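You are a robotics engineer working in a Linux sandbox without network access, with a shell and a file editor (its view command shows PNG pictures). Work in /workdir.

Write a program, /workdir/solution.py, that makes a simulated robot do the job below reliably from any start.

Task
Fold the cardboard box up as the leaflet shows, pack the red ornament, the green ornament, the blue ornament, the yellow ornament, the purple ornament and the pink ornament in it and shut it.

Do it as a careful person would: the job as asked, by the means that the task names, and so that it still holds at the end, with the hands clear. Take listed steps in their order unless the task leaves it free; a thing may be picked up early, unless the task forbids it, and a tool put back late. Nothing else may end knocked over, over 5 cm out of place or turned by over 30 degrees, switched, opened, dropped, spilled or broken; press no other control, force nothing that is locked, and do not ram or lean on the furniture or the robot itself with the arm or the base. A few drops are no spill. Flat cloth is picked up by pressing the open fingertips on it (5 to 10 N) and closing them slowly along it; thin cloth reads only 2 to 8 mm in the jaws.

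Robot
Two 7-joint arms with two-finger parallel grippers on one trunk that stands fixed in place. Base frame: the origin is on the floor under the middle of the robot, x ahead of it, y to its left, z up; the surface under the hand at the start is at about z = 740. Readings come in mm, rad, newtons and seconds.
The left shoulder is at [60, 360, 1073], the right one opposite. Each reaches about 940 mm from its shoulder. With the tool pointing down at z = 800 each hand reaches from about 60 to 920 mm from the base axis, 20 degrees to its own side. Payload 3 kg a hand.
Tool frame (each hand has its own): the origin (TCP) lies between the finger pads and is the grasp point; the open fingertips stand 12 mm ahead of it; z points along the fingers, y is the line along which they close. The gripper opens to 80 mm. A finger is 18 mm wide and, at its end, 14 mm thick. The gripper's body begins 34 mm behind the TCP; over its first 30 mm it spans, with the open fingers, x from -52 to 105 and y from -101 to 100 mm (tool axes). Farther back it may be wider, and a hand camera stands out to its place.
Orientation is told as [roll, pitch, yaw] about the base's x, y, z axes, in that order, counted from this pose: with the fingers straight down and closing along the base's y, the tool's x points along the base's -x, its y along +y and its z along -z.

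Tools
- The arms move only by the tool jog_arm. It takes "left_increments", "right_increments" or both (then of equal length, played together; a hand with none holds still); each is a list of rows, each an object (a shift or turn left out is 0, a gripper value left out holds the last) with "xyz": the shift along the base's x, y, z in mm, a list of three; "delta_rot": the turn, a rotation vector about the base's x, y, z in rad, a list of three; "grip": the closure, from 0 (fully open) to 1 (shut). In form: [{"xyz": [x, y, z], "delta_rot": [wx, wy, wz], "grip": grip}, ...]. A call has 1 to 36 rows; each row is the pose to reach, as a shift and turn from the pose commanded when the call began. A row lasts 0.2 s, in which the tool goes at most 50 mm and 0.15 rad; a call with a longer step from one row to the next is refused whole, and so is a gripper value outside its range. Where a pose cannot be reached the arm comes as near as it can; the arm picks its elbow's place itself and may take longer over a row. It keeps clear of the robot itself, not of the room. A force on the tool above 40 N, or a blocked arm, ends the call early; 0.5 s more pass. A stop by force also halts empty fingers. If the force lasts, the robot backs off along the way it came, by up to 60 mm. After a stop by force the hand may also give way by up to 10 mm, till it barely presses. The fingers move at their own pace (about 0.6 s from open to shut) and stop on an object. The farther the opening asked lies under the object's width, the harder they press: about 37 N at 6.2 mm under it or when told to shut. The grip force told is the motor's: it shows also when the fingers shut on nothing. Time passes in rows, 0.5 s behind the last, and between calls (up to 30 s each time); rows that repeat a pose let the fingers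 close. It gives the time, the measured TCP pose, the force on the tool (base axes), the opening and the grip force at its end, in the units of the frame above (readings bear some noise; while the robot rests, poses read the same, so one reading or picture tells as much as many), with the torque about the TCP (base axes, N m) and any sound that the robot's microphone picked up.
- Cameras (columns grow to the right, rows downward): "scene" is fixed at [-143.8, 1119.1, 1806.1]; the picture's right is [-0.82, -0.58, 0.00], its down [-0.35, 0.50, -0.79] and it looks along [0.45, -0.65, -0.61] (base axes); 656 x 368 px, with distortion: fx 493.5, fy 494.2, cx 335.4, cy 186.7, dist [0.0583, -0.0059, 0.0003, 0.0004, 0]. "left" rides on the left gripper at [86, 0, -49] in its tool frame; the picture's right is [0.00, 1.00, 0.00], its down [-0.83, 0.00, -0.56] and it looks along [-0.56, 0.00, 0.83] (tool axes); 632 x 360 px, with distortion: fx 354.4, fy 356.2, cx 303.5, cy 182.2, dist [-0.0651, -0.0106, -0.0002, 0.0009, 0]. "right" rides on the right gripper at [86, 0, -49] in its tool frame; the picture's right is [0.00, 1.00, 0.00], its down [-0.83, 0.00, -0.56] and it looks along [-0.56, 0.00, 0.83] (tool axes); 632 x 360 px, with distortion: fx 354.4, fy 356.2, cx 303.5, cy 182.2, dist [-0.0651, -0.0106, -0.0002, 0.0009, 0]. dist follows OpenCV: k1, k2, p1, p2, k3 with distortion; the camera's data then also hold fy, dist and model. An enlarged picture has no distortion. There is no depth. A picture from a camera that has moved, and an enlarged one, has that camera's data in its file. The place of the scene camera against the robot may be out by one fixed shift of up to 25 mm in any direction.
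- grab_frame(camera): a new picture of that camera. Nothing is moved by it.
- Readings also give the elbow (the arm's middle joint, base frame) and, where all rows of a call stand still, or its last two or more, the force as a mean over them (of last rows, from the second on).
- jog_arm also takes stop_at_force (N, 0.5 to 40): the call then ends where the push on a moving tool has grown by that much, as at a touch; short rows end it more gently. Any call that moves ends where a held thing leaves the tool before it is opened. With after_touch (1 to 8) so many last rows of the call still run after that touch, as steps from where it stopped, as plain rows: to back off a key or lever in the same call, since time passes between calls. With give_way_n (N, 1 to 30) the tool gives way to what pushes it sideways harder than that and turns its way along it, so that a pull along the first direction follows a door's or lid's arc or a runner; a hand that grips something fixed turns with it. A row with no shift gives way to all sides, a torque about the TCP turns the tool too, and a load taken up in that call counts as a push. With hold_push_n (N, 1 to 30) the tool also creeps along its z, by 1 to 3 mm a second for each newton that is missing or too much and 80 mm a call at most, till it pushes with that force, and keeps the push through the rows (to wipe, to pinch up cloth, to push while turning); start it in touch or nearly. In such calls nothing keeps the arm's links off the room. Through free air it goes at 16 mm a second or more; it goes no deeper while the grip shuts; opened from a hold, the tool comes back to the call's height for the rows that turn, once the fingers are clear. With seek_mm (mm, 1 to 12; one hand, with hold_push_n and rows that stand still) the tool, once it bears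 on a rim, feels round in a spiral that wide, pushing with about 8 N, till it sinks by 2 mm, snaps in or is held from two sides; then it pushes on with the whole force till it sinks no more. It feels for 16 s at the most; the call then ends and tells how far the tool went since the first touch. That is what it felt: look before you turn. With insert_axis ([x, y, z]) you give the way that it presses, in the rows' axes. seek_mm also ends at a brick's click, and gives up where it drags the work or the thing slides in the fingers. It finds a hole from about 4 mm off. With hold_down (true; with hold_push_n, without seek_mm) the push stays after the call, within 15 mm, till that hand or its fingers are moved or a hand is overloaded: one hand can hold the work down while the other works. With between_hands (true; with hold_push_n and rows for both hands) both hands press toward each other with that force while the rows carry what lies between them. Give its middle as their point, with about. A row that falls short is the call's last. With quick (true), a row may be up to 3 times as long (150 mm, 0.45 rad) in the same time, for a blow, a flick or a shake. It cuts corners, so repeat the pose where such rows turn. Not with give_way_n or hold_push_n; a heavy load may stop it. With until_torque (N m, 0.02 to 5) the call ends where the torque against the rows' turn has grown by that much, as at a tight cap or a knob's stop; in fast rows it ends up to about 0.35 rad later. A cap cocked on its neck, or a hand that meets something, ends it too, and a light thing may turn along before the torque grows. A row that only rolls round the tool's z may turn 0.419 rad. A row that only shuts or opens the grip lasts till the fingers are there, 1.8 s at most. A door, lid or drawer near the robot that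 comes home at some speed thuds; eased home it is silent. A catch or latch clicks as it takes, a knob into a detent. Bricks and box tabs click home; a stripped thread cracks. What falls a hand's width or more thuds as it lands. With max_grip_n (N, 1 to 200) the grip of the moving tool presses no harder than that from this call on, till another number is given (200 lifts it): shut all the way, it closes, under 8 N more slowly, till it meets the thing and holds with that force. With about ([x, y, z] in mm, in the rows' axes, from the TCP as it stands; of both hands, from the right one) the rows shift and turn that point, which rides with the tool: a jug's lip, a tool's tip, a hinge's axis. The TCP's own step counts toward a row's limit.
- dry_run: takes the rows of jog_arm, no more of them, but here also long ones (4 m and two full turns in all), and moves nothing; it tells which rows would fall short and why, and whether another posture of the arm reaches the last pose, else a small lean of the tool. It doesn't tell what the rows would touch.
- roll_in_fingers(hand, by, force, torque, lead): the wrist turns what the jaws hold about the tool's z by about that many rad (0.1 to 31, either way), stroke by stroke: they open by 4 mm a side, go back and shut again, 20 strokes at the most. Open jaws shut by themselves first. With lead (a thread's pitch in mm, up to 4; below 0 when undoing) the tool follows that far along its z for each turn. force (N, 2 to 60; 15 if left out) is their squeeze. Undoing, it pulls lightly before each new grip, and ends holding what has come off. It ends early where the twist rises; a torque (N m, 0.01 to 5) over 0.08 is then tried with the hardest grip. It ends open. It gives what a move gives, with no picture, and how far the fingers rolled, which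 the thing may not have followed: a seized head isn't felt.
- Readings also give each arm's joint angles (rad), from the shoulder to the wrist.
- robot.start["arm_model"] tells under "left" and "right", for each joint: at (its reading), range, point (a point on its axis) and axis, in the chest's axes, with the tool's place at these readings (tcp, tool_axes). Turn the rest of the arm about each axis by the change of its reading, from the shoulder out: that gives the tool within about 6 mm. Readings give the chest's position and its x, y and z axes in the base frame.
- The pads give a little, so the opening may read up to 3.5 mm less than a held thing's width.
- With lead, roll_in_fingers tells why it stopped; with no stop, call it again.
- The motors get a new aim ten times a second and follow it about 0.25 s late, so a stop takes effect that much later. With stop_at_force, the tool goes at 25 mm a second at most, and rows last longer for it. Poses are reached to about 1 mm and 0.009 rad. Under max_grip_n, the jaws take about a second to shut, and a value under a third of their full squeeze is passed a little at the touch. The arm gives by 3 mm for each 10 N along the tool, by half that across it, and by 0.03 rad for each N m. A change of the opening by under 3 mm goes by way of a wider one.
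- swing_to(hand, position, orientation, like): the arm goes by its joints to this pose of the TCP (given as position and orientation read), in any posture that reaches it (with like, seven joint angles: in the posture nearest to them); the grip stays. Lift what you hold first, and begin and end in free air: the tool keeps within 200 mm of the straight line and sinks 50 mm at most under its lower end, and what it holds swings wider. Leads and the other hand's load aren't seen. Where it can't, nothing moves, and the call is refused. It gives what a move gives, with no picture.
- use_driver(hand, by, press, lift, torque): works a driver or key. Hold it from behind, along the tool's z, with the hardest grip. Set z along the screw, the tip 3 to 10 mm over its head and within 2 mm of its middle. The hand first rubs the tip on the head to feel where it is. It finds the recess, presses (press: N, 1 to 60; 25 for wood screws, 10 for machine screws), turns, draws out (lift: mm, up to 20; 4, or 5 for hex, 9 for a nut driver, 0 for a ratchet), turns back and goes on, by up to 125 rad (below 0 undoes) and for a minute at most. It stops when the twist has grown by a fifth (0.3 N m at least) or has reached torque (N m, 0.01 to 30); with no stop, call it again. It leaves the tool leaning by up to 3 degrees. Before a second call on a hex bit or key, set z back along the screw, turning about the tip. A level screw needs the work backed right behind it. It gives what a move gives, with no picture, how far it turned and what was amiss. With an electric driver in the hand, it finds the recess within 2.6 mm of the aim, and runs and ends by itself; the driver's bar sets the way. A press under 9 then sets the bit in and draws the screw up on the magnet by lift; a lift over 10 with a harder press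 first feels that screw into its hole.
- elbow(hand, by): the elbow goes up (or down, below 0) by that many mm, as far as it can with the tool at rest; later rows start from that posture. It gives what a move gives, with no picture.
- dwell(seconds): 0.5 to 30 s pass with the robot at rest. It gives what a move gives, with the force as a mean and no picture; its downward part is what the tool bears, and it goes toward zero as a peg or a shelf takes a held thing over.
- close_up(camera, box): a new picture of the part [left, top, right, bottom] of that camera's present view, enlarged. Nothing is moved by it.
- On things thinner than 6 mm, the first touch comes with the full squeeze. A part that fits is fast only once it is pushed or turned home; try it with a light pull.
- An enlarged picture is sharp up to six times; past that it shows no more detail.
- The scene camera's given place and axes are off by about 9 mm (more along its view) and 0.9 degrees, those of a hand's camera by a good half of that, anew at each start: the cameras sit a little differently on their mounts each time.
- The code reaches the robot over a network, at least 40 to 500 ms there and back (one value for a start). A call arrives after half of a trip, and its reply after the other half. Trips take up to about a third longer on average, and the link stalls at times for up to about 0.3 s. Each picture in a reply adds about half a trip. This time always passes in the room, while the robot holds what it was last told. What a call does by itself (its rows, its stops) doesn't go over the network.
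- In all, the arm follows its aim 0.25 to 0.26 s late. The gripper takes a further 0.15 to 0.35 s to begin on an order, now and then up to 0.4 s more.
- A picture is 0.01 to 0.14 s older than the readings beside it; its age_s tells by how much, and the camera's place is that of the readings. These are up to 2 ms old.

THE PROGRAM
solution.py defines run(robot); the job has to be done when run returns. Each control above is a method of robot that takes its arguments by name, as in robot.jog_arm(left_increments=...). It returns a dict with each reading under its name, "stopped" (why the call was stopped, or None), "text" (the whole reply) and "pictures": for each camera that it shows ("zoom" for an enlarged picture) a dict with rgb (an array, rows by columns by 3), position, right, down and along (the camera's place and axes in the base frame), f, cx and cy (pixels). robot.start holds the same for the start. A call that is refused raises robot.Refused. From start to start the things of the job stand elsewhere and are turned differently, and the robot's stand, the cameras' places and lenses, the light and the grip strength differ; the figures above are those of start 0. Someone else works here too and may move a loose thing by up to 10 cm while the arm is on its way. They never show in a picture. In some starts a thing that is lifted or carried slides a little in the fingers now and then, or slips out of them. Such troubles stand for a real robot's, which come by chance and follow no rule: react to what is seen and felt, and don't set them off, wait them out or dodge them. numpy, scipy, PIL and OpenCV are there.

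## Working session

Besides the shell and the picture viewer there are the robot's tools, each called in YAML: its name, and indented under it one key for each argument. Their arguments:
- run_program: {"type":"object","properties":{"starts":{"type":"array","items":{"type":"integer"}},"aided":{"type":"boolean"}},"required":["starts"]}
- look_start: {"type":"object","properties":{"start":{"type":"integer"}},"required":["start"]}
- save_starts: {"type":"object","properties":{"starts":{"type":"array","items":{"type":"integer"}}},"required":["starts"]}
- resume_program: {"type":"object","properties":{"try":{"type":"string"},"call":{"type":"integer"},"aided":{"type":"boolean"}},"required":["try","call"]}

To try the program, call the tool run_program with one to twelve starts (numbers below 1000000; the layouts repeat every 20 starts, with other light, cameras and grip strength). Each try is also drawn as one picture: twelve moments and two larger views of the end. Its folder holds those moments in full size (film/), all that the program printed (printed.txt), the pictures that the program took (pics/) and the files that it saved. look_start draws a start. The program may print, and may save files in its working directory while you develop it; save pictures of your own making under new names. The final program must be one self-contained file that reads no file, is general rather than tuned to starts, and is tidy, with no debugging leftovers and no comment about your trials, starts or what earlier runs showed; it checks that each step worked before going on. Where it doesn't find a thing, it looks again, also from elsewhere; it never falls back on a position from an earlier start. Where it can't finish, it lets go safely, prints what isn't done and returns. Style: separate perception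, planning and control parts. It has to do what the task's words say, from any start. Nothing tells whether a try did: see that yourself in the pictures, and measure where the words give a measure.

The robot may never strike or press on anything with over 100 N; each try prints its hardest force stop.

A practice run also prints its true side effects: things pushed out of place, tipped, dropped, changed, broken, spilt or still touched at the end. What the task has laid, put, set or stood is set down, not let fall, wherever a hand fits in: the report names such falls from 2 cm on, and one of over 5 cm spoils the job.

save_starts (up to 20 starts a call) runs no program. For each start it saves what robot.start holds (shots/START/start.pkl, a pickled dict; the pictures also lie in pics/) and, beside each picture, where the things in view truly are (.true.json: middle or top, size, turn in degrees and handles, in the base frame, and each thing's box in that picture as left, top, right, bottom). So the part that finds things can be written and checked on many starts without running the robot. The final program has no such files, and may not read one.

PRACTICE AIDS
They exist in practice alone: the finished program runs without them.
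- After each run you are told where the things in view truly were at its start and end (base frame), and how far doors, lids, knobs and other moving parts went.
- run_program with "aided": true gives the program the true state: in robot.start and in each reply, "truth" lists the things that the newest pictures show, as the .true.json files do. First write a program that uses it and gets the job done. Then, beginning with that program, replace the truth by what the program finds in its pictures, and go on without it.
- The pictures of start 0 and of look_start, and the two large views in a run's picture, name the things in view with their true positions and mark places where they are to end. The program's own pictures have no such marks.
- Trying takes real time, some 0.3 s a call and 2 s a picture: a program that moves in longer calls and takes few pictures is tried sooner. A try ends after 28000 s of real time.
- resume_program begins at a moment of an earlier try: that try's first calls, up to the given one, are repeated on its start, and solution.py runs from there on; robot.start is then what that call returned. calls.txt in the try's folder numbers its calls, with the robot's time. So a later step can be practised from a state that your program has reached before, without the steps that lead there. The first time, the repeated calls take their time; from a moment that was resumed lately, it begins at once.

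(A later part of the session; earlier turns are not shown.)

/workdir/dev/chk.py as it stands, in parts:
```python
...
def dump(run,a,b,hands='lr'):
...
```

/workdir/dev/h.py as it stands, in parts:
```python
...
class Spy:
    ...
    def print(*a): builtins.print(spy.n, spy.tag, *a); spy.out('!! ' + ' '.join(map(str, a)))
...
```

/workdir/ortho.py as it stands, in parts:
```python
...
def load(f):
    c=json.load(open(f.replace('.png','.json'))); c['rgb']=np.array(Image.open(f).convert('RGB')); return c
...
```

```bash
cd /workdir; cat src/40_arms.py src/50_bench.py; cat dev/chk.py dev/t.py dev/d3.py dev/d4.py
```

```text
# ======================================================================================
# Control: the arms
# ======================================================================================

ROW_LENGTH, ROW_TURN, ROWS_A_CALL = 45.0, 0.14, 36


def rotation_between(start, end):
    return Rotation.from_matrix(end.axes @ start.axes.T).as_rotvec()


def blend(start, end, share):
    axes = Rotation.from_rotvec(share * rotation_between(start, end)).as_matrix() @ start.axes
    return Pose(start.position + share * (end.position - start.position), axes, end.opening)


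class Arms:
    """Plays paths of hand poses, given in the base frame, and keeps the latest readings."""

    def __init__(self, robot):
        self.robot, self.reading = robot, robot.start
        self.aim = {hand: self.pose(hand) for hand in HANDS}
        self.heard = ''

    def pose(self, hand):
        axes = Rotation.from_euler('xyz', self.reading[hand + '_orientation']).as_matrix() @ TOOL_DOWN
        return Pose(vec(*self.reading[hand + '_position']), axes, self.reading[hand + '_opening'])

    def force(self, hand):
        return vec(*self.reading[hand + '_wrist_force'])

    def picture(self, camera):
        return self.robot.grab_frame(camera=camera)['pictures'][camera]

    def move(self, paths, step=ROW_LENGTH, rest=0, **options):
        """Moves the hands together through equally long paths.  True if a touch ended the move."""
        rows = self._rows(paths, step)
        rows += rows[-1:] * rest
        while rows:
            call = rows[:ROWS_A_CALL]
            increments = {hand + '_increments': [self._increment(hand, row[hand]) for row in call] for hand in paths}
            self._note(self.robot.jog_arm(**increments, **options))
            stopped, text = self.reading['stopped'], self.reading['text']
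            if not stopped and 'out of reach' not in text:
                self.aim.update(call[-1])
                rows = rows[len(call):]
                continue
            if 'as much as was asked' in text:
                for hand in paths:
                    self._stopped_on_way(hand, call[-1][hand])
                return True
            for hand in paths:
                self.aim[hand] = self.pose(hand)._replace(opening=call[0][hand].opening)
            if 'held thing' not in text:
                raise Mishap('the arm was stopped: %s' % (stopped or 'a place is out of reach'))
            rows = self._rows({hand: [row[hand] for row in rows[self._last_row() - 1:]] for hand in paths}, step)
        return False

    def swing(self, hand, pose, posture):
        """Goes to the pose by the joints, into the posture nearest to the given one."""
        orientation = Rotation.from_matrix(pose.axes @ TOOL_DOWN.T).as_euler('xyz')
        self._note(self.robot.swing_to(hand=hand, position=pose.position.tolist(),
                                       orientation=orientation.tolist(), like=list(posture)))
        if self.reading['stopped']:
            self.aim[hand] = self.pose(hand)
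            raise Mishap('the arm was stopped: %s' % self.reading['stopped'])
        self.aim[hand] = pose._replace(opening=self.aim[hand].opening)

    def _rows(self, paths, step):
        rows, last = [], {hand: self.aim[hand] for hand in paths}
        for poses in zip(*paths.values()):
            goal = dict(zip(paths, poses))
            count = math.ceil(max(max(np.linalg.norm(goal[hand].position - last[hand].position) / step,
                                      np.linalg.norm(rotation_between(last[hand], goal[hand])) / ROW_TURN, 1)
                                  for hand in paths))
            rows += [{hand: blend(last[hand], goal[hand], (k + 1) / count) for hand in paths} for k in range(count)]
            last = goal
        return rows

    def _increment(self, hand, pose):
        return {'xyz': (pose.position - self.aim[hand].position).tolist(),
                'delta_rot': rotation_between(self.aim[hand], pose).tolist(),
                'grip': float(np.clip(1 - pose.opening / OPEN, 0, 1))}

    def _stopped_on_way(self, hand, goal):
        aim = self.aim[hand]
        way = goal.position - aim.position
        self.aim[hand] = blend(aim, goal, (self.pose(hand).position - aim.position) @ way / max(way @ way, 1e-9))

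    def _last_row(self):
        return int(self.reading['text'].split('stopped in row ')[1].split()[0])

    def _note(self, reading):
        self.reading = reading
        self.heard += ' '.join(line for line in reading['text'].split('\n') if line.startswith('heard'))


# ======================================================================================
# Control: hands and eyes at the box
# ======================================================================================

ELBOW_UP, ELBOW_OUT = (0, 0, 0, 2.3, 0, 0.8, -1.5), (1.7, -1, -1.4, 2.5, -1, 1.3, -0.6)
POSTURE = {'left': ELBOW_OUT, 'right': ELBOW_UP}
CLEAR_HEIGHT = 100.0                            # above this the fingers pass over the box


class Bench:
    """Moves the hands along paths in the box frame, holds the box and keeps track of it by sight."""

    def __init__(self, robot):
        self.arms = Arms(robot)
        self.cameras = {hand: Camera() for hand in HANDS}
        self.box = Box(Frame(500, 140, 0))
        self.holder, self.grasp = None, None
        self.room = None                        # the x of the table's near and far end, and the y of the free lane

    # ---- Moving

    def move(self, paths, rest=1, frame=None, **options):
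        """Plays paths that are laid out for the left hand; a shorter one waits at its end."""
        count = max(len(path) for path in paths.values())
        frame = frame or self.box.frame
        return self.arms.move({hand: frame.path(mirrored(hand, path + path[-1:] * (count - len(path))))
                               for hand, path in paths.items()}, rest=rest, **options)

    def slide(self, poses, goal, **options):
        """Moves hands that keep their places on the box, so that it goes to the goal."""
        frames = slide_frames(self.box.frame, goal)
        self.arms.move({hand: [frame.path(mirrored(hand, [pose]))[0] for frame in frames] for hand, pose in poses.items()},
                       rest=1, **options)

    def swing(self, hand, pose, posture):
        self.arms.swing(hand, self.box.frame.path(mirrored(hand, [pose]))[0], posture)

    def local(self, hand, pose):
        """A pose of the base frame as the paths tell it."""
        frame = self.box.frame
        return mirrored(hand, [Pose(frame.to_local(pose.position), frame.axes.T @ pose.axes, pose.opening)])[0]

    def aim(self, hand):
        return self.local(hand, self.arms.aim[hand])

    def pose(self, hand):
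        return self.local(hand, self.arms.pose(hand))

    def force(self, hand):
        return self.arms.force(hand) @ self.box.frame.axes * (1, SIDE[hand], 1)

    def stand_by(self, *hands, pose=None):
        """Lifts the hands clear and brings them, in their usual posture, to where they see the box."""
        pose = pose or watch_pose()
        paths = {}
        for hand in hands:
            u, v, w = self.aim(hand).position
            back = [low_pass_pose()] if v < -30 and u < 0 else []
            paths[hand] = [shifted(self.aim(hand), w=max(CLEAR_HEIGHT - w, 0)), *back, pose]
        self.move(paths, rest=0)
        for hand in hands:
            self.swing(hand, pose, POSTURE[hand])

    # ---- Looking

    def view(self, hand):
        solids = np.concatenate([hand_solids(self.arms.pose(other), other != hand) for other in HANDS])
        return View(self.arms.picture(hand), self.cameras[hand], solids)

    def watching(self):
        return lid_watch_pose() if self.box.folds['back wall'] > 20 else watch_pose()

    def look(self, hands, expected=None):
        """Finds the box anew, if need be from higher up, and measures the folds that are expected to have changed."""
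        expected = expected or {}
        for next_try in (watch_pose(0, 125, 380), None):
            box, found = track_box([self.view(hand) for hand in hands], self.box, expected, bool(self.holder))
            if found > FOUND:
                self.box = self.box.placed(box.frame).folded({fold: box.folds[fold] for fold in expected})
                return
            if next_try:
                self.stand_by(*hands, pose=next_try)
        raise Mishap('the box is not in sight')

    def check_place(self, hands):
        """Makes sure that the box is still where it was, and returns the frame in which it is seen now."""
        box, found = fit_box([self.view(hand) for hand in hands], self.box)
        if found < FOUND or not box.frame.near(self.box.frame, 5, 2):
            raise Mishap('the box is not where it was')
        return box.frame

    def hover(self, paths):
        """Brings the hands over the box and checks its place before they go down."""
        self.move(paths)
        self.check_place(HANDS)

    # ---- Holding

    def working_frame(self):
        near, far, y = self.room
        return Frame(working_x(near, far, self.box), y, 0)

    def hold(self, hand, grasp):
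        """Holds the box with that hand in that grasp, the other hand standing by."""
        if (self.holder, self.grasp) == (hand, grasp):
            return
        if self.holder:
            last = self.holder
            self.release()
            self.stand_by(last, pose=self.watching())
            self.look(HANDS)
        if GRASPS[grasp].opening == OPEN:
            self.press(hand, grasp)
        else:
            self.pinch(hand, grasp)

    def press(self, hand, grasp):
        """Holds the blank down."""
        pose = GRASPS[grasp]
        if grasp == 'lid':                      # the other arm has to reach in under this one
            self.swing(hand, watch_pose(120), ELBOW_UP)
        self.hover({hand: [shifted(pose, w=60)]})
        self.move({hand: [shifted(pose, w=w) for w in (35, 20, 10, 6)]}, rest=0)
        if not self.move({hand: [shifted(pose, w=-6)]}, step=1.5, rest=0, stop_at_force=4):
            raise Mishap('the holding hand did not meet the card')
        self.holder, self.grasp = hand, grasp
        self.move({hand: [self.aim(hand)]}, rest=4, hold_push_n=24, hold_down=True, insert_axis=[0, 0, -1])

    def pinch(self, hand, grasp):
        """Takes the box by its double front wall and slides it to where there is most room."""
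        pose, goal = GRASPS[grasp], self.working_frame()
        self.hover({hand: [shifted(pose, w=68, opening=30)]})
        self.move({hand: [shifted(pose, w=23, opening=30)]}, rest=0)
        self.move({hand: [shifted(pose, opening=30)]}, step=12)
        self.holder, self.grasp = hand, grasp
        self.move({hand: [pose]})
        if not 4 < self.pose(hand).opening < 13:
            raise Mishap('the fingers missed the front wall')
        if not self.box.frame.near(goal, 15, 5):
            self.slide({hand: pose}, goal)
            self.box = self.box.placed(goal)
            self.stand_by(OTHER[hand], pose=self.watching())
            self.look([OTHER[hand]])

    def leave_in_place(self, folds=()):
        """Lets the box stand free where there is most room, and measures those folds."""
        self.release()
        self.stand_by(*HANDS, pose=lid_watch_pose())
        self.look(HANDS, {fold: self.box.folds[fold] for fold in folds})
        if not self.box.frame.near(self.working_frame(), 25, 8):
            self.pinch('left', 'corner')
            self.release()
            self.stand_by('left', pose=lid_watch_pose())
            self.look(HANDS)

    def release(self):
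        """The holding hand lets go and rises clear."""
        hand, self.holder = self.holder, None
        if hand:
            pose = self.aim(hand)
            if GRASPS[self.grasp].opening == SHUT:
                pose = pose._replace(opening=30)
                self.move({hand: [pose]})
            self.move({hand: [shifted(pose, w=75)]}, rest=0)
"""offline check of fold estimates against the truth"""
exec(open('/workdir/dev/off.py').read())
def tname(n): return 'cardboard box ' + n.replace(' wing', ' lid wing').replace('flap', 'lid flap')
def states(L):
    S={}; T={}
    for n,tag,name,kw,d in L:
        for t in d.get('truth') or []: T[t['name']]=t
        if 'cardboard box' in T:
            t=T['cardboard box']; S[n]=Box(Frame(*t['centre'][:2],t['yaw']+90),{k:T[tname(k)]['now'] for k in NAMES if tname(k) in T})
    return S
def prepare(run):
    L=load(run); cams={h:Camera() for h in HANDS}; Vs=views_of(L,cams); S=states(L)
    fit_box(Vs[:5],S[Vs[4].n],cameras=list(cams.values()))
    return L,{v.n:v for v in Vs},S
def prepare2(run):
    """views by call, true states, and the program's own states"""
    L=load(run); ST=pickle.load(open(glob.glob(f'/workdir/runs/{run}*/states.pkl')[0],'rb')); cams={h:Camera() for h in HANDS}
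    for h in HANDS: cams[h].mount,cams[h].white=ST[-1][1]['cams'][h]
    return L,{v.n:v for v in views_of(L,cams)},states(L),{n:Box(Frame(*s['frame']),s['folds']) for n,s in ST}
def wire(v,box,z=1):
    im=cv2.resize(np.clip(v.rgb*1.2,0,255).astype(np.uint8),None,fx=z,fy=z,interpolation=cv2.INTER_CUBIC)
    m,f,rim=projected_edges(v,box); px=v.project(m); ok=v.contains(px)&(v.meets(px,box)[1]>np.linalg.norm(m-v.eye()[0],axis=1)-6)
    for p in px[ok]: cv2.circle(im,tuple(((p+.5)*z*16-8).astype(int)),12,(0,255,255),-1,cv2.LINE_AA,4)
    return im
def dump(run,a,b,hands='lr'):
    L=load(run); S=states(L)
    for n,tag,name,kw,d in L[a:b+1]:
        if name=='grab_frame': continue
        F=S[n].frame; o=''
        for h in HANDS:
            if h[0] in hands:
                p=rpose(d,h); o+=' | %s %s o%.1f F%s'%(h[0],np.round(F.to_local(p.position+TIP*p.axes[:,2]),1),p.opening,np.round(vec(*d[h+'_wrist_force'])@F.axes).astype(int))
        T=' '.join(''.join(w[0] for w in t['name'].split()[2:])+'%.0f'%t['now'] for t in d.get('truth') or [] if 'now' in t and abs(t['now'])>.6)
        print(n,name[:3],''.join(k[0]+str(len(v)) for k,v in kw.items() if 'incr' in k),o,T,(d.get('stopped') or '')[:50])


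# ---- dev: the real program, with the truth printed beside its estimates
def tname(n): return 'cardboard box ' + n.replace(' wing', ' lid wing').replace('flap', 'lid flap')
def short(n): return ''.join(w[0] for w in n.split())
_fit = fit_box
def fit_box(*a, **k):
    r = _fit(*a, **k); fit_box.found = r[1]; fit_box.box = r[0]; return r
class DevJob(Job):
    def __init__(s, robot):
        super().__init__(robot); s.spy = robot
    def say(s, what):
        T = s.spy.truth; e = ''
        if 'cardboard box' in T:
            B = s.spy.box(); f = fit_box.box.frame; e = 'err %s %.1f' % (B.to_local(f.origin)[:2], f.angle - B.angle)
        s.spy.out('%3d %4.0fs %s found %.2f %s' % (s.spy.n, s.arms.reading['clock'], what, fit_box.found, e))
    def look(s, hands, expected=None):
        try: super().look(hands, expected)
        finally:
            T = s.spy.truth; s.spy.state(s)
            s.say('look %s ' % ''.join(h[0] for h in hands) + ' '.join('%s %.0f/%s' % (short(n), s.box.folds[n], '%.0f' % T[tname(n)]['now'] + '?' * (T[tname(n)]['n'] <= s.spy.n - len(hands)) if tname(n) in T else '-') for n in expected or ()))
    def check_place(s, hands):
        try: return super().check_place(hands)
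        finally: s.spy.state(s); s.say('check')
    def note_ornaments(s, *a):
        r = super().note_ornaments(*a); T = s.spy.truth; F = s.faces(); out = []
        for c in r:
            t = T.get(c + ' ornament'); p = s.box.frame.to_base(F[c])
            out.append('%s %s' % (c[:3], p - t['centre'] - vec(0, 0, 8) if t else F[c]))
        s.spy.out('%3d orn ' % s.spy.n + ' '.join(out) + (' | ' + ' '.join(str(np.round(p[:2]).astype(int)) for p in s.packed.values()) if len(r) == 6 else '')); return r
    def attempt(s, step, folds, **k):
        f = getattr(step, 'func', step); s.spy.tag = ' '.join([f.__name__] + [str(x) for x in getattr(step, 'args', ())]); s.spy.out('== ' + s.spy.tag)
        return super().attempt(step, folds, **k)
def go(J, first=0, last=99):
    try:
        for task, step, folds in J.steps()[first:last]: J.attempt(step, folds)
    except Trouble as e:
        print('TROUBLE', e); J.let_go(); return
    print('ALL DONE %.0f s' % J.arms.reading['clock'])
def resumed(robot, run, call):
    """job state as it was at that call of that run"""
    J = DevJob(robot); S = [s for n, s in pickle.load(open('/workdir/runs/%s/states.pkl' % run, 'rb')) if n <= call][-1]
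    J.box = Box(Frame(*S['frame']), S['folds']); J.holder, J.grasp, J.loose, J.packed = S['holder'], S.get('grasp'), S['loose'], S['packed']
    if J.box.folds['inner wall'] > 80: J.box = J.box.folded({'front wall': 90, 'wall top': 81, 'inner wall': 99})
    J.room = S['room'] if 'room' in S else (S['ff'][0] - 170, S['ff'][0] + 277, S['ff'][1])
    for h in HANDS: J.cameras[h].mount, J.cameras[h].white = S['cams'][h]
    return J
def tell(J, what=''):
    B = J.spy.box(); o = ''
    for h in HANDS:
        p = J.arms.pose(h); o += ' | %s %s F%s' % (h[0], B.to_local(p.position + TIP * p.axes[:, 2]), np.round(J.arms.force(h) @ B.axes).astype(int))
    T = ' '.join(short(k[14:]) + '%.0f' % t['now'] for k, t in sorted(J.spy.truth.items()) if 'now' in t and t['n'] == J.spy.n and abs(t['now']) > .6)
    J.spy.out('%d %s%s %s box %s' % (J.spy.n, what, o, T, J.box.frame.to_local(vec(*J.spy.truth['cardboard box']['centre']))))
def main(robot):
    go(DevJob(robot))
def main(robot):
    J = resumed(robot, '072_start3', 8)
    come, over = lid_raise_paths(J.box.folds['back wall'], J.box.folds['lid'])
    J.move(dict(zip(HANDS, come)))
    J.move({'left': over}); tell(J)
    J.move({'right': stop_to_wing_path()})
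    squeeze, lower, leave = (dict(zip(HANDS, paths)) for paths in wings_in_paths())
    for a, b in ((0, 4), (4, 6), (6, 8), (8, 10)): J.move({h: p[a:b] for h, p in squeeze.items()}); tell(J, 'sq')
    for a, b in ((0, 2), (2, 4), (4, 8)): J.move({h: p[a:b] for h, p in lower.items()}, stop_at_force=15); tell(J, 'lo')
    J.move(leave); tell(J)
    J.stand_by(*HANDS)
    J.box = J.box.placed(J.box.frame.moved(u=5))
    J.look(HANDS, dict(zip(LID_FOLDS, (90, 73, 88, 88))))
    go(J, 16)
```

```bash
cd /workdir; for s in 26 27 28 21 24; do echo "--- $s"; grep -n -A8 "== roll_front" runs/076_start$s/dev.txt | head -14; done
```

```text
051: body hit flap tip (must be <44 above fingertip). finger outer face probably tapers 14 -> 26 over 39 mm (packing pushed the walls)
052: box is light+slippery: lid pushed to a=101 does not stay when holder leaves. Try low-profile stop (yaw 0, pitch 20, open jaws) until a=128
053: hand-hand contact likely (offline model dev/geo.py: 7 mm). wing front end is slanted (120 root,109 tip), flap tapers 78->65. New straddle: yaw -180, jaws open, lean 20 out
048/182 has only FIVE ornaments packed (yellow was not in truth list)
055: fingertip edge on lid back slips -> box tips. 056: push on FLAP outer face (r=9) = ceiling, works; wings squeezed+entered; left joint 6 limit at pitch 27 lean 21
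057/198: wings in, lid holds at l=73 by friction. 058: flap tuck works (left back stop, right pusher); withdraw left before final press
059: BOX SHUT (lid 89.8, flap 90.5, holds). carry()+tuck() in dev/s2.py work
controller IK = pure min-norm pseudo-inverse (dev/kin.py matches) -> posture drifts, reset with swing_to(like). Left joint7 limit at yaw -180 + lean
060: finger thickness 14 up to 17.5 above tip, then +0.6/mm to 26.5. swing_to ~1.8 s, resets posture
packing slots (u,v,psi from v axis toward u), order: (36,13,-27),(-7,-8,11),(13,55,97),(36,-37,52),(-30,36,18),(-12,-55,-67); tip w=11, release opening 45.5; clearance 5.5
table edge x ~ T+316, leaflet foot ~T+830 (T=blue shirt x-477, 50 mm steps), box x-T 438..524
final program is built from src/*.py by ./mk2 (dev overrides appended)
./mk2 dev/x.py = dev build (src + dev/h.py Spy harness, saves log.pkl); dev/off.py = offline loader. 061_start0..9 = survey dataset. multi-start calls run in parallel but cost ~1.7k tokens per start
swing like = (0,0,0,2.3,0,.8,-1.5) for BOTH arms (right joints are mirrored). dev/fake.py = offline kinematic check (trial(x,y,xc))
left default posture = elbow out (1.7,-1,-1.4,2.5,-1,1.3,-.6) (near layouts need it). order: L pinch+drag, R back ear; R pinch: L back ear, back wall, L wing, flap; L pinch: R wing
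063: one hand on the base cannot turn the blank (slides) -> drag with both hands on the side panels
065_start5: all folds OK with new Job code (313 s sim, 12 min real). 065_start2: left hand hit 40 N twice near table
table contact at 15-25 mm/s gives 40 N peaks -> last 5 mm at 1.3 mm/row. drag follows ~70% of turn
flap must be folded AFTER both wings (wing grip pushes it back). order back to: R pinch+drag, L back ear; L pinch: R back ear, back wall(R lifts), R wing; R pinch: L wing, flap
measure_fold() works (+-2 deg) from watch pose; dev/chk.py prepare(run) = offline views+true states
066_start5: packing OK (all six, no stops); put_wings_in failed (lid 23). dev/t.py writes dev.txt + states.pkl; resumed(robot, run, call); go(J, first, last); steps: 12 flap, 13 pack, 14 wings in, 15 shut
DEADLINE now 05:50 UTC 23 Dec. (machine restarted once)
067 (starts 0-4,6-8, full job, aided logging): false "box is not where it was" alarms (check_place), 40 N stops in lift_sides/crease; start 7 reached closing
only 2 cpus / 3 GB: never use multiprocessing Pool offline (hangs); always use timeout
068/069: left arm "meets the robot's body" when tool axis at wrist height is <318 mm from its shoulder (elbow out, j4>2.82; controller then self-moves to elbow up), <295 impossible -> near layouts (x~400): right hand must do left front ear and the tipping
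12:45 applied fixes A-F (grasps base/lid/corner/wall, R hand folds left front ear if x<480, force-limited crease); dev/geo2.py report(trial(near,far,y,xo),far) = clearances. step idx now: 0 survey,1 square,2 lift,3 crease,4-5 front ears,6 lift front,7 roll,8-9 back ears,10 back wall,11-12 wings,13 flap,14 pack,15 wings in,16 shut
13:35 closing works with new code (075): two-finger flap tuck (rear finger pushes lid down), straddle sinks with wing. steps now: 15 wings in, 16 tuck, 17 shut. dev/sub.py = sub(file,a,b); tell(J) in dev/t.py
--- 26
24:== roll_front
25-  # 110 stopped in row 2 (right hand): the held thing left the tool; the commanded pose is now the measured one
26-125  202s look lr  found 0.80 err [ 0.3 -0.6] 0.2
27-!! Try 1: the tabs did not click home.
28-130  205s look lr fw 50/82? wt 87/57? iw 1/34 found 0.97 err [ 0.2 -0.2] 0.2
29-133  210s check found 0.94 err [ 0.3 -0.4] 0.3
30-  # 138 stopped in row 13 (right hand): the force on the tool passed its limit at 48 N (the readings are from after the stop); the commanded pose is now the measured one
31-!! Try 2: the arm was stopped: stopped in row 13 (right hand): the force on the tool passed its limit at 48 N (the readings are from after the stop); the commanded pose is now the measured one.
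32-148  234s look lr fw 44/48? wt 88/57? iw 0/31 found 0.92 err [-0.4  0.2] 0.2
--- 27
20:== roll_front
21-  # 94 stopped in row 5 (right hand): the held thing left the tool; the commanded pose is now the measured one
22-  # 96 stopped in row 2 (right hand): the held thing left the tool; the commanded pose is now the measured one
23-111  183s look lr  found 0.65 err [-0.8 -0.7] 0.5
24-!! Try 1: the tabs did not click home.
25-116  186s look lr fw 51/51? wt 82/56? iw 5/35 found 0.90 err [-0.7 -0.8] 0.4
26-119  192s check found 0.96 err [-0.7 -0.7] 0.3
27-  # 124 stopped in row 13 (right hand): the force on the tool passed its limit at 51 N (the readings are from after the stop); the commanded pose is now the measured one
28-!! Try 2: the arm was stopped: stopped in row 13 (right hand): the force on the tool passed its limit at 51 N (the readings are from after the stop); the commanded pose is now the measured one.
--- 28
20:== roll_front
21-109  191s look lr  found 0.77 err [0.3 0.8] -0.6
22-!! Try 1: the tabs did not click home.
23-114  194s look lr fw 48/81? wt 83/57? iw 7/35 found 0.92 err [0.5 0.7] -0.6
24-117  199s check found 0.99 err [0.5 0.4] -0.6
25-  # 122 stopped in row 12 (right hand): the force on the tool passed its limit at 52 N (the readings are from after the stop); the commanded pose is now the measured one
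26-!! Try 2: the arm was stopped: stopped in row 12 (right hand): the force on the tool passed its limit at 52 N (the readings are from after the stop); the commanded pose is now the measured one.
27-132  224s look lr fw 36/44? wt 110/57? iw 75/32 found 0.91 err [-0.5  0.6] -0.4
28-135  229s check found 0.95 err [-0.5  0.7] -0.5
--- 21
20:== roll_front
21-  # 98 heard: click, click
22-105  177s look lr  found 0.99 err [-0.4 -0. ] 0.1
23-== fold_ear left 1
24-108  179s check found 0.95 err [-0.2 -0.4] 0.1
25-117  197s look l lbe 98/97? ls 94/92 found 1.00 err [ 0.8 -0.6] 0.1
26-== fold_ear right 1
27-123  203s look lr  found 0.99 err [0.6 0. ] 0.1
28-126  205s check found 0.92 err [0.5 0. ] 0.2
--- 24
20:== roll_front
21-  # 99 heard: click, click
22-105  194s look lr  found 0.98 err [ 0.  -1.2] -0.4
23-== fold_ear left 1
24-108  197s check found 0.93 err [ 0.1 -1.2] -0.5
25-117  216s look l lbe 107/96? ls 93/92 found 0.99 err [ 0.  -1.6] -0.4
26-== fold_ear right 1
27-123  222s look lr  found 0.98 err [-0.1 -1.1] -0.5
28-126  225s check found 0.88 err [-0.2 -1.3] -0.4
```

```bash
cd /workdir; cat src/10_model.py | sed -n 1,100p; cat dev/off.py dev/h.py
```

```text
# ======================================================================================
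# The box as the leaflet shows it: card panels joined by creases
# ======================================================================================

PLY = 1.4                                       # half the card's thickness
HALF_LENGTH, HALF_WIDTH = 69.0, 86.5            # the base, from its middle to its creases
SIDE_HEIGHT, WALL_HEIGHT, WALL_TOP = 38.5, 39.0, 6.0
EAR_HINGE, LID_LENGTH, LID_HALF_WIDTH = 66.0, 128.0, 82.0
ORNAMENT_RADIUS, ORNAMENT_HEIGHT = 21.0, 16.0

# In the flat blank a panel hangs on its parent at a crease that lies so far out in that direction.
Panel = namedtuple('Panel', 'parent outward crease outline')


def cut_blank():
    def symmetric(*half):
        return vec(*half, *[(u, -v) for u, v in reversed(half)])

    def ear(length):
        return vec((65.7, 89.4), (65.7, 123.1), (45.7 + length, 123.1), (65.7 + length, 113), (65.7 + length, 89.4))

    panels = {
        'base': Panel(None, U, 0, symmetric((-69.1, 86.5), (69.1, 86.5))),
        'front wall': Panel('base', -U, 69.1, symmetric((-109, 86.8), (-69.1, 86.8))),
        'wall top': Panel('front wall', -U, 108.2, symmetric((-115, 83.4), (-108.2, 83.4))),
        'inner wall': Panel('wall top', -U, 115, symmetric((-151.7, 80.4), (-115, 83.4))),
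        'back wall': Panel('base', U, 69.1, symmetric((69.1, 86), (109, 86))),
        'lid': Panel('back wall', U, 108.2, symmetric((108.2, 82.5), (235.8, 82.5))),
        'flap': Panel('lid', U, 235.6, symmetric((235.6, 77.1), (266.2, 65.2)))}
    side_wall = vec((-66.6, 86.5), (-66.6, 125), (66.6, 125), (66.6, 86.5))
    tab = vec((-151.7, 30), (-154.7, 32), (-154.7, 63), (-151.7, 65))
    wing = vec((113.5, 82), (116.6, 91), (123.6, 98.7), (133.8, 105.6), (147.3, 112.7), (216.7, 112.7), (228.9, 82))
    for hand, side in SIDE.items():
        panels[hand + ' side'] = Panel('base', side * V, 86.5, side_wall * (1, side))
        panels[hand + ' front ear'] = Panel(hand + ' side', -U, 65.7, ear(50.3) * (-1, side))
        panels[hand + ' back ear'] = Panel(hand + ' side', U, 65.7, ear(45.9) * (1, side))
        panels[hand + ' tab'] = Panel('inner wall', -U, 151.7, tab * (1, side))
        panels[hand + ' wing'] = Panel('lid', side * V, 82, wing * (1, side))
    return panels


PANELS = cut_blank()
NAMES = list(PANELS)


class Box:
    """Where the box stands and how far each panel is folded up."""

    def __init__(self, frame, folds=None):
        self.frame, self.folds = frame, {**dict.fromkeys(NAMES, 0.0), **(folds or {})}

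    def folded(self, folds):
        return Box(self.frame, {**self.folds, **folds})

    def placed(self, frame):
        return Box(frame, self.folds)

    def placements(self):
        """Rotations and shifts that take each panel from the flat blank to the base frame."""
        done = {None: (self.frame.axes, self.frame.to_base(PLY * W))}
        for name, panel in PANELS.items():
            axes, shift = done[panel.parent]
            fold = turn((panel.outward[1], -panel.outward[0], 0), self.folds[name])
            hinge = panel.crease * panel.outward
            done[name] = axes @ fold, shift + axes @ (hinge - fold @ hinge)
        return np.array([done[name][0] for name in NAMES]), np.array([done[name][1] for name in NAMES])

    def locate(self, panels, points):
        """Points of the flat blank, each on the panel with that index, in the base frame."""
        axes, shifts = self.placements()
        return np.einsum('nij,nj->ni', axes[panels], points) + shifts[panels]


def outline_normals(outline):
    """The outward normal of each edge of a convex outline."""
    step = np.roll(outline, -1, 0) - outline
    normals = unit(step[:, ::-1] * (1, -1))
    return normals * np.sign(np.sum(normals * (outline - outline.mean(0)), 1))[:, None]


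def prism(outline, low, high):
    """A convex solid as planes (normal, offset), always nine of them."""
    normals = outline_normals(outline)
    planes = [(*n, 0, n @ p) for n, p in zip(normals, outline)] + [(0, 0, -1, -low)]
    return vec(*planes, *[(0, 0, 1, high)] * (9 - len(planes)))


def moved_solids(solids, axes, shifts):
    normals = solids[..., :3] @ np.swapaxes(axes, -1, -2)
    return np.dstack([normals, solids[..., 3] + np.sum(normals * shifts[..., None, :], -1)])


def sample_edges(spacing=4.0):
    """Points along all panel outlines: the panel's index, the point, the way along and the way out."""
    rows = []
    for index, panel in enumerate(PANELS.values()):
        for start, end, out in zip(panel.outline, np.roll(panel.outline, -1, 0), outline_normals(panel.outline)):
            count = int(np.linalg.norm(end - start) / spacing)
import glob, pickle, time, sys
for _f in sorted(glob.glob('/workdir/src/[0-9]*.py')): exec(compile(open(_f).read(),_f,'exec'))
from PIL import Image
np.set_printoptions(precision=2,suppress=True,linewidth=200)
def load(run):
    L=pickle.load(open(glob.glob(f'/workdir/runs/{run}*/log.pkl')[0],'rb'))
    for n,tag,name,kw,d in L:
        for p in d['pictures'].values(): p['rgb']=cv2.imdecode(p['rgb'],1)
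    return L
def pics(L): return [(n,tag,c,p,d) for n,tag,name,kw,d in L for c,p in d['pictures'].items()]
def sheet(ims,name='m.png',cols=3,scale=1):
    if scale!=1: ims=[cv2.resize(i,None,fx=scale,fy=scale,interpolation=cv2.INTER_AREA) for i in ims]
    ims=[np.dstack([i]*3) if i.ndim==2 else i for i in ims]
    h=max(i.shape[0] for i in ims); w=max(i.shape[1] for i in ims); n=-(-len(ims)//cols)
    o=np.zeros((h*n,w*min(cols,len(ims)),3),np.uint8)
    for k,i in enumerate(ims): o[k//cols*h:k//cols*h+i.shape[0],k%cols*w:k%cols*w+i.shape[1]]=i
    Image.fromarray(o).save('/workdir/'+name)

def rpose(d,h):
    return Pose(vec(*d[h+'_position']),Rotation.from_euler('xyz',d[h+'_orientation']).as_matrix()@TOOL_DOWN,d[h+'_opening'])
def views_of(L,cams):
    out=[]; last=L[0][4]
    for n,tag,name,kw,d in L:
        if 'left_position' in d: last=d
        for c,p in d['pictures'].items():
            if n and c in HANDS:
                v=View(p,cams[c],np.concatenate([hand_solids(rpose(last,h),h!=c) for h in HANDS])); v.n,v.tag,v.hand,v.truth,v.reading=n,tag,c,{t['name']:t for t in d.get('truth') or []},last; out.append(v)
    return out
def truth_box(L):
    t=[t for l in L for t in l[4].get('truth') or [] if t['name']=='cardboard box'][-1]; return Frame(*t['centre'][:2],t['yaw']+90)
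def overlay(v,box,z=2,reach=3):
    im=cv2.resize(np.clip(v.rgb*1.2,0,255).astype(np.uint8),None,fx=z,fy=z,interpolation=cv2.INTER_CUBIC); e=outer_edges(v,box); o=match_edges(v,e,reach)
    for p,k in zip(e.pixels,o):
        if v.contains(p): cv2.circle(im,tuple(((p+.5)*z*16-8).astype(int)),20,(0,255,0) if abs(k)<1.5 else (255,0,0),-1,cv2.LINE_AA,4)
    return im


# ---------------- dev harness ----------------
import pickle, time
np.set_printoptions(precision=1, suppress=True, linewidth=200)
class Spy:
    """wraps the robot, logs every call"""
    def __init__(s, robot):
        s.r = robot; s.Refused = robot.Refused; s.start = robot.start; s.log = []; s.truth = {}; s.n = 0; s.tag = ''; s.lines = []; s.states = []
        s.keep('start', {}, robot.start)
    def keep(s, name, kw, r):
        for t in r.get('truth') or []: s.truth[t['name']] = dict(t, n=s.n)
        d = {k: v for k, v in r.items() if k not in ('pictures', 'arm_model')}
        d['pictures'] = {c: dict(p, rgb=cv2.imencode('.png', p['rgb'])[1]) for c, p in (r.get('pictures') or {}).items()}
        s.log.append((s.n, s.tag, name, kw, d))
        if name != 'start':
            txt = [l for l in r['text'].split('\n') if l and not l.startswith(('left_', 'right_', 'chest', 'clock', 'left joints', 'right joints', 'stops so far'))]
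            txt = ' | '.join(txt)
            if txt and name not in ('grab_frame', 'close_up') and 'as much as was asked' not in txt: s.out('  # %d %s' % (s.n, txt[:260]))
    def __getattr__(s, name):
        def call(**kw):
            s.n += 1
            try: r = getattr(s.r, name)(**kw)
            except s.Refused as e:
                print('  # REFUSED', s.n, name, e); s.n -= 1; raise
            s.keep(name, kw, r); return r
        return call
    def out(s, t): s.lines.append(t)
    def state(s, J):
        fr = lambda f: (*f.origin[:2], f.angle)
        s.states.append((s.n, dict(frame=fr(J.box.frame), folds=dict(J.box.folds), holder=J.holder, grasp=J.grasp, loose=dict(J.loose), packed=dict(J.packed),
             room=J.room, cams={h: (c.mount.copy(), c.white) for h, c in J.cameras.items()})))
    def save(s):
        pickle.dump(s.log, open('log.pkl', 'wb')); pickle.dump(s.states, open('states.pkl', 'wb')); open('dev.txt', 'w').write('\n'.join(s.lines) + '\n')
    def box(s):
        t = s.truth['cardboard box']; return Frame(t['centre'][0], t['centre'][1], t['yaw'] + 90)
    def angles(s):
        return ' '.join(''.join(w[0] for w in k.split()[2:]) + (':' if t['n'] >= s.n - 1 else '?') + '%.0f' % t['now'] for k, t in sorted(s.truth.items()) if 'now' in t and abs(t['now']) > 0.6)
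def run(robot):
    global print
    spy = Spy(robot); import builtins
    def print(*a): builtins.print(spy.n, spy.tag, *a); spy.out('!! ' + ' '.join(map(str, a)))
    try: main(spy)
    except Trouble as e: print('TROUBLE', e)
    finally: spy.save()
```

```bash
cd /workdir; cat > /tmp/a.py <<'E'
exec(open('/workdir/dev/chk.py').read())
for run,a,b in (('076_start24',88,101),('076_start26',105,121),('076_start27',91,106),('076_start28',90,104)):
    print(run); dump(run,a,b,'r')
E
timeout 200 python3 /tmp/a.py | sed 's/lbe-\?[0-9]* //; s/rbe-\?[0-9]* //'
```

```text
076_start24
88 jog r2  | r [-207.   -10.2   71.8] o44.1 F[0 0 1] ls92 wt-1 fw15 
89 jog r6  | r [ -72.2 -122.8  222.6] o80.1 F[ 0 -1  0] ls92 lfe92 rs89 
90 swi   | r [ -72.6 -124.7  222.4] o80.1 F[0 0 0] ls92 lfe92 rs89 
92 jog r23  | r [-105.   -11.2   58.8] o43.9 F[-1  2  0] iw5 wt6 fw83 rfe93 ls92 
93 jog r19  | r [-57.4 -11.5  23.7] o44.6 F[ 1 -1 10] wt91 fw91 iw17 rfe102 lfe95 ls92 
94 jog l2  | r [-57.4 -11.4  22.6] o44.6 F[ 0 -1  8] wt91 fw91 iw20 rfe101 lfe95 rs92 
95 jog l3  | r [-57.4 -11.5  21.9] o44.6 F[1 0 8] wt92 fw91 iw21 rfe100 lfe95 rs92 ls92 
96 jog r5  | r [-55.7 -11.4  21.6] o30.4 F[0 0 5] iw33 wt99 fw90 rfe93 lfe92 rs92 ls92 
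97 jog r2  | r [-59.4 -11.6  19.7] o26.7 F[1 0 5] iw47 wt99 fw90 rfe93 lfe91 rs92 ls92 
98 jog r5  | r [-63.6 -11.   19.9] o15.3 F[-3 -1 10] iw95 wt73 fw91 rfe93 lfe93 rs92 ls92 
99 jog r4  | r [-65.8 -11.4  17.7] o9.3 F[1 2 4] iw100 fw90 wt80 rfe90 lfe90 rs91 ls92 
100 jog r2  | r [-66.2 -12.3  19.7] o40.2 F[-1  0  0] wt80 iw98 fw89 rfe90 lfe90 rs91 ls92 
101 jog l7r7  | r [  22.8 -127.4  223.2] o80.0 F[0 1 0] ls92 rs91 lfe90 wt80 rfe90 iw98 
076_start26
105 jog r23  | r [-103.6  -12.4   60.5] o43.5 F[-2  2  1] iw6 wt6 fw83 rfe92 ls92 
106 jog r19  | r [-56.7 -10.3  19.9] o44.6 F[2 0 5] wt99 fw90 iw17 rfe92 lfe90 ls91 
107 jog l2  | r [-56.1  -9.9  19.6] o44.3 F[ 2 -2  4] wt99 fw91 iw16 rfe91 lfe90 rs91 
108 jog l3  | r [-55.2  -9.8  19.4] o44.3 F[2 0 4] wt98 fw91 iw16 rfe91 lfe90 rs91 ls91 
109 jog r5  | r [-54.7 -11.   21.2] o31.0 F[-1  0  2] iw32 wt99 fw91 rfe90 lfe90 rs91 ls91 
110 jog r2  | r [-56.9 -12.9  20.7] o40.5 F[0 0 2] iw37 wt97 fw90 rfe90 lfe90 rs91 ls91 stopped in row 2 (right hand): the held thing left
111 jog r1  | r [-59.1 -12.2  21.5] o26.5 F[-1 -1  9] wt98 iw45 fw91 rfe90 lfe90 rs91 ls91 
112 jog r5  | r [-61.4 -12.4  19.1] o21.8 F[-1  0  9] wt97 iw56 fw91 rfe90 lfe90 rs91 ls91 
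113 jog r4  | r [-61.3 -12.   20. ] o18.2 F[ 0  0 11] wt97 iw58 fw90 rfe90 lfe90 rs91 ls91 
114 jog r4  | r [-61.3 -12.   20. ] o18.8 F[ 1 -1 10] wt98 iw57 fw90 rfe90 lfe90 rs91 ls91 
115 jog r8  | r [-60.6 -11.5  16.4] o20.3 F[ 0 -1 15] iw57 fw90 wt98 rfe90 lfe90 rs91 ls91 
116 jog r4  | r [-60.6 -11.5  16.3] o20.3 F[ 0  0 15] iw57 fw90 wt98 rfe90 lfe90 rs91 ls91 
117 jog r6  | r [-60.3 -11.2  15. ] o20.7 F[-2 -5 23] iw57 fw90 wt98 rfe90 lfe90 rs91 ls91 
118 jog r4  | r [-60.3 -11.2  14.9] o20.8 F[-2 -6 21] iw57 fw90 wt98 rfe90 lfe90 rs91 ls91 
119 jog r6  | r [-59.9 -10.7  12.9] o21.1 F[-1 -4 25] iw61 fw90 wt95 rfe91 lfe90 rs91 ls91 
120 jog r2  | r [-59.7 -12.2  13. ] o36.3 F[-1  0  0] iw69 fw82 wt66 rfe89 lfe89 rs91 ls91 
121 jog l7r7  | r [  14.9 -126.4  221. ] o80.1 F[ 0  0 -1] ls91 rs91 lfe89 iw34 rfe89 wt57 
076_start27
91 jog r19  | r [-56.8 -11.1  21.6] o44.7 F[ 2 -1  6] wt98 fw89 iw15 rfe90 lfe90 ls92 
92 jog l2  | r [-55.8 -11.5  21. ] o44.7 F[2 0 5] wt98 fw89 iw15 rfe90 lfe90 rs90 
93 jog l3  | r [-56.1 -10.2  20.6] o44.7 F[1 1 6] wt98 fw89 iw16 rfe90 lfe90 rs90 ls92 
94 jog r5  | r [-55.7 -11.   23. ] o29.6 F[0 0 2] wt98 iw32 fw89 rfe90 lfe90 rs90 ls92 stopped in row 5 (right hand): the held thing left
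95 jog r1  | r [-55.7 -11.   21.2] o31.2 F[ 1 -1  4] iw34 wt98 fw89 rfe90 lfe90 rs90 ls92 
96 jog r2  | r [-60.3 -11.   19.8] o27.9 F[0 0 0] iw50 wt97 fw88 rfe89 lfe90 rs90 ls92 stopped in row 2 (right hand): the held thing left
97 jog r1  | r [-58.6 -10.2  19.3] o27.9 F[ 0 -1  3] iw48 wt97 fw91 rfe90 lfe90 rs90 ls92 
98 jog r5  | r [-61.3 -10.6  19.6] o21.3 F[-4 -2  9] wt96 iw58 fw91 rfe90 lfe91 rs90 ls92 
99 jog r4  | r [-61.6 -10.6  20.8] o17.8 F[0 0 9] wt96 iw59 fw90 rfe90 lfe90 rs90 ls92 
100 jog r4  | r [-61.8 -10.6  20.8] o18.4 F[ 1  0 10] wt97 iw58 fw89 rfe90 lfe90 rs90 ls92 
101 jog r8  | r [-60.8  -9.7  15.8] o20.5 F[ 0  0 14] iw58 fw89 wt97 rfe90 lfe90 rs90 ls92 
102 jog r4  | r [-60.9  -9.7  15.8] o20.2 F[ 3  0 14] iw58 fw89 wt97 rfe90 lfe90 rs90 ls92 
103 jog r6  | r [-60.5  -9.6  14.4] o20.8 F[ 1 -3 19] iw58 fw89 wt97 rfe90 lfe90 rs90 ls92 
104 jog r4  | r [-60.4  -9.6  14.1] o20.8 F[ 1 -3 20] iw59 fw89 wt97 rfe90 lfe90 rs90 ls92 
105 jog r6  | r [-60.6  -9.2  12.4] o20.6 F[-1 -4 21] iw67 fw90 wt91 rfe91 lfe90 rs89 ls92 
106 jog r2  | r [-54.8 -10.5  12.5] o40.0 F[-1  0  1] iw46 fw82 wt78 rfe89 lfe89 rs89 ls92 
076_start28
90 jog r23  | r [-105.2  -11.9   60.1] o44.0 F[-1  2  0] iw6 wt7 fw82 rfe91 ls92 
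91 jog r19  | r [-56.7 -11.1  21.3] o44.7 F[3 0 5] wt98 fw90 iw14 rfe91 lfe91 ls91 
92 jog l2  | r [-56.2 -11.1  21.2] o44.7 F[1 0 5] wt99 fw90 iw14 rfe91 lfe90 rs91 
93 jog l3  | r [-53.7 -11.4  20.8] o44.7 F[ 1 -1  5] wt98 fw90 iw13 rfe90 lfe90 rs91 ls91 
94 jog r5  | r [-55.6 -10.7  21.8] o30.4 F[ 0 -1  4] iw32 wt99 fw90 rfe90 lfe90 rs91 ls91 
95 jog r2  | r [-58.9 -11.4  20. ] o27.6 F[1 1 6] iw45 wt99 fw91 rfe90 lfe90 rs91 ls91 
96 jog r5  | r [-61.  -11.6  20.1] o21.1 F[-3 -1 12] wt97 iw56 fw91 rfe91 lfe91 rs91 ls91 
97 jog r4  | r [-62.5 -10.3  21.2] o17.6 F[-1  1 13] wt96 iw60 fw89 rfe90 lfe90 rs91 ls91 
98 jog r4  | r [-62.6 -10.3  21.1] o17.7 F[ 2  0 14] wt97 iw58 fw89 rfe90 lfe90 rs91 ls91 
99 jog r8  | r [-60.8 -10.7  15.5] o20.5 F[ 3  1 14] iw58 fw89 wt98 rfe90 lfe90 rs91 ls91 
100 jog r4  | r [-60.8 -10.8  15.5] o20.5 F[ 3  0 14] iw58 fw89 wt98 rfe90 lfe90 rs91 ls91 
101 jog r6  | r [-60.3 -10.6  14. ] o21.2 F[ 2 -1 20] iw58 fw89 wt98 rfe90 lfe90 rs91 ls91 
102 jog r4  | r [-60.3 -10.5  13.7] o21.3 F[ 1  1 20] iw58 fw89 wt97 rfe90 lfe90 rs91 ls91 
103 jog r6  | r [-60.2 -10.3  12. ] o21.2 F[ 0 -2 22] iw67 fw90 wt91 rfe90 lfe90 rs91 ls91 
104 jog r2  | r [-54.6 -11.2  13.6] o40.2 F[0 0 1] iw46 fw81 wt79 rfe89 lfe89 rs91 ls91 
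```

```bash
cd /workdir; grep -n -A22 "def roll_front" src_bak_1215/60_job.py; grep -n -A22 "def roll_paths" src_bak_1215/30_planning.py; cat > /tmp/a.py <<'E'
exec(open('/workdir/dev/chk.py').read())
import re
for run in ('070_start0','070_start2','070_start3','070_start9'):
    L=load(run); ns=[n for n,tag,name,kw,d in L if tag=='roll_front']
    if ns: print(run); dump(run,ns[0]+1,ns[0]+10,'r')
E
timeout 200 python3 /tmp/a.py | sed 's/ [lr][bf]e-\?[0-9]*//g; s/ [lr]s[0-9]\+//g' | grep -v "jog l[0-9] "
```

```text
127:    def roll_front(self):
128-        hand = 'right'
129-        self.hold('left', pinching=False)
130-        raising, (bend, down) = wall_raise_path(), roll_paths()
131-        self.move({hand: [shifted(raising[0], w=60)] + raising})
132-        self.move({hand: bend})
133-        self.release()
134-        self.move({'left': [watch_pose(60, 160, 150)]}, rest=0)
135-        self.arms.heard = ''
136-        self.move({hand: down}, rest=0)
137-        self.move({hand: [latch_pose(-50, 13, -8, 27)]}, step=4)
138-        self.move({hand: [latch_pose(-62, 12, -8)]}, step=4, rest=3)
139-        self.move({hand: [latch_pose(pitch=-3), latch_pose()]}, rest=2)
140-        self.move({hand: [latch_pose()]}, rest=3, max_grip_n=6)
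141-        self.move({hand: [latch_pose(w=7)]}, step=2, rest=3)
142-        self.move({hand: [latch_pose(-46, 11, 0, 40)]}, max_grip_n=200)
143-        self.stand_by(*HANDS)
144-        self.box = self.box.folded({'front wall': 90, 'wall top': 81, 'inner wall': 99})
145-        self.look(HANDS)
146-        if self.arms.heard.count('click') < 2:
147-            raise Mishap('the tabs did not click home')
148-
149-    def raise_back(self):
201:def roll_paths():
202-    """Bends the inner wall over the ears; then shuts the jaws on it, which brings its tabs over the slots."""
203-    bend = ([strip_face(*at, outside=True) for at in ((90, 18, 32), (91, 30, 32), (91, 30, 32), (91, 45, 34),
204-                                                      (91, 58, 38), (91, 58, 38))]
205-            + [strip_face(*at) for at in ((91, 64, 29), (91, 68, 30), (91, 68, 30), (88, 76, 30), (88, 84, 30), (88, 92, 30),
206-                                          (88, 92, 30), (88, 98, 30), (88, 104, 30), (88, 104, 30), (88, 113, 30, 27),
207-                                          (88, 122, 30, 23))])
208-    down = [strip_pose(-41, 24, 12, 38), strip_pose(-45, 19, 0, 30), strip_pose(-45, 19, 0, 30)]
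209-    return bend, down
210-
211-
212-def latch_pose(u=-66.0, w=12.0, pitch=0.0, opening=SHUT):
213-    return strip_pose(u, w, pitch, opening)
214-
215-
216-# ---- The back wall, the wings and the flap
217-
218-def lid_point(wall, lid, along, inward=0.0):
219-    """A point of the lid's middle line for these angles of the back wall and the lid."""
220-    return (vec(HALF_LENGTH, 0, PLY) + WALL_HEIGHT * heading(wall)
221-            + along * heading(wall + lid) + inward * heading(wall + lid + 90))
222-
223-
070_start0
91 jog r19  | r [-56.6 -10.3  21.2] o44.3 F[1 1 5] wt98 fw91 iw14 
94 jog r5  | r [-55.  -10.9  21. ] o32.7 F[1 0 4] iw32 wt98 fw91 
95 jog r3  | r [-60.5 -11.3  14.9] o30.2 F[ 0  0 -1] iw87 fw85 wt61 
96 jog r4  | r [-66.1 -10.9  12.8] o9.2 F[-1  0  2] fw91 iw110 wt70 
97 jog r4  | r [-65.6 -10.8  11.3] o9.5 F[ 0 -1  0] fw90 iw113 wt67 
98 jog r4  | r [-65.6 -10.9  11. ] o9.1 F[1 1 0] fw90 iw113 wt67 
99 jog r6  | r [-66.3 -10.4   6.8] o9.1 F[0 0 1] fw90 iw113 wt67 
100 jog r2  | r [-68.1 -10.8  10. ] o40.2 F[-1  0  0] fw55 iw65 wt56 
070_start3
91 jog r19  | r [-55.7 -10.8  20.5] o44.1 F[ 2 -2  5] wt98 fw90 iw15 
94 jog r5  | r [-56.3 -10.7  19.3] o28.3 F[0 0 3] iw38 wt98 fw90 
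95 jog r3  | r [-59.1  -9.7  17.4] o26.9 F[-1  0  1] iw49 wt98 fw91 stopped in row 3 (right hand): the held thing left
96 jog r1  | r [-59.3 -10.1  17.1] o27.2 F[-1  0  4] iw50 wt98 fw91 
97 jog r4  | r [-67.  -10.1  16.4] o10.2 F[-3 -2 10] iw110 fw91 wt70 
98 jog r4  | r [-66.4  -9.5  16.4] o9.0 F[3 2 7] iw113 fw90 wt67 
99 jog r4  | r [-65.8 -11.1  14.8] o9.1 F[0 0 5] iw103 fw90 wt77 
100 jog r6  | r [-66.2 -11.8  10.3] o9.2 F[ 0 -1  8] iw99 fw90 wt82 
```

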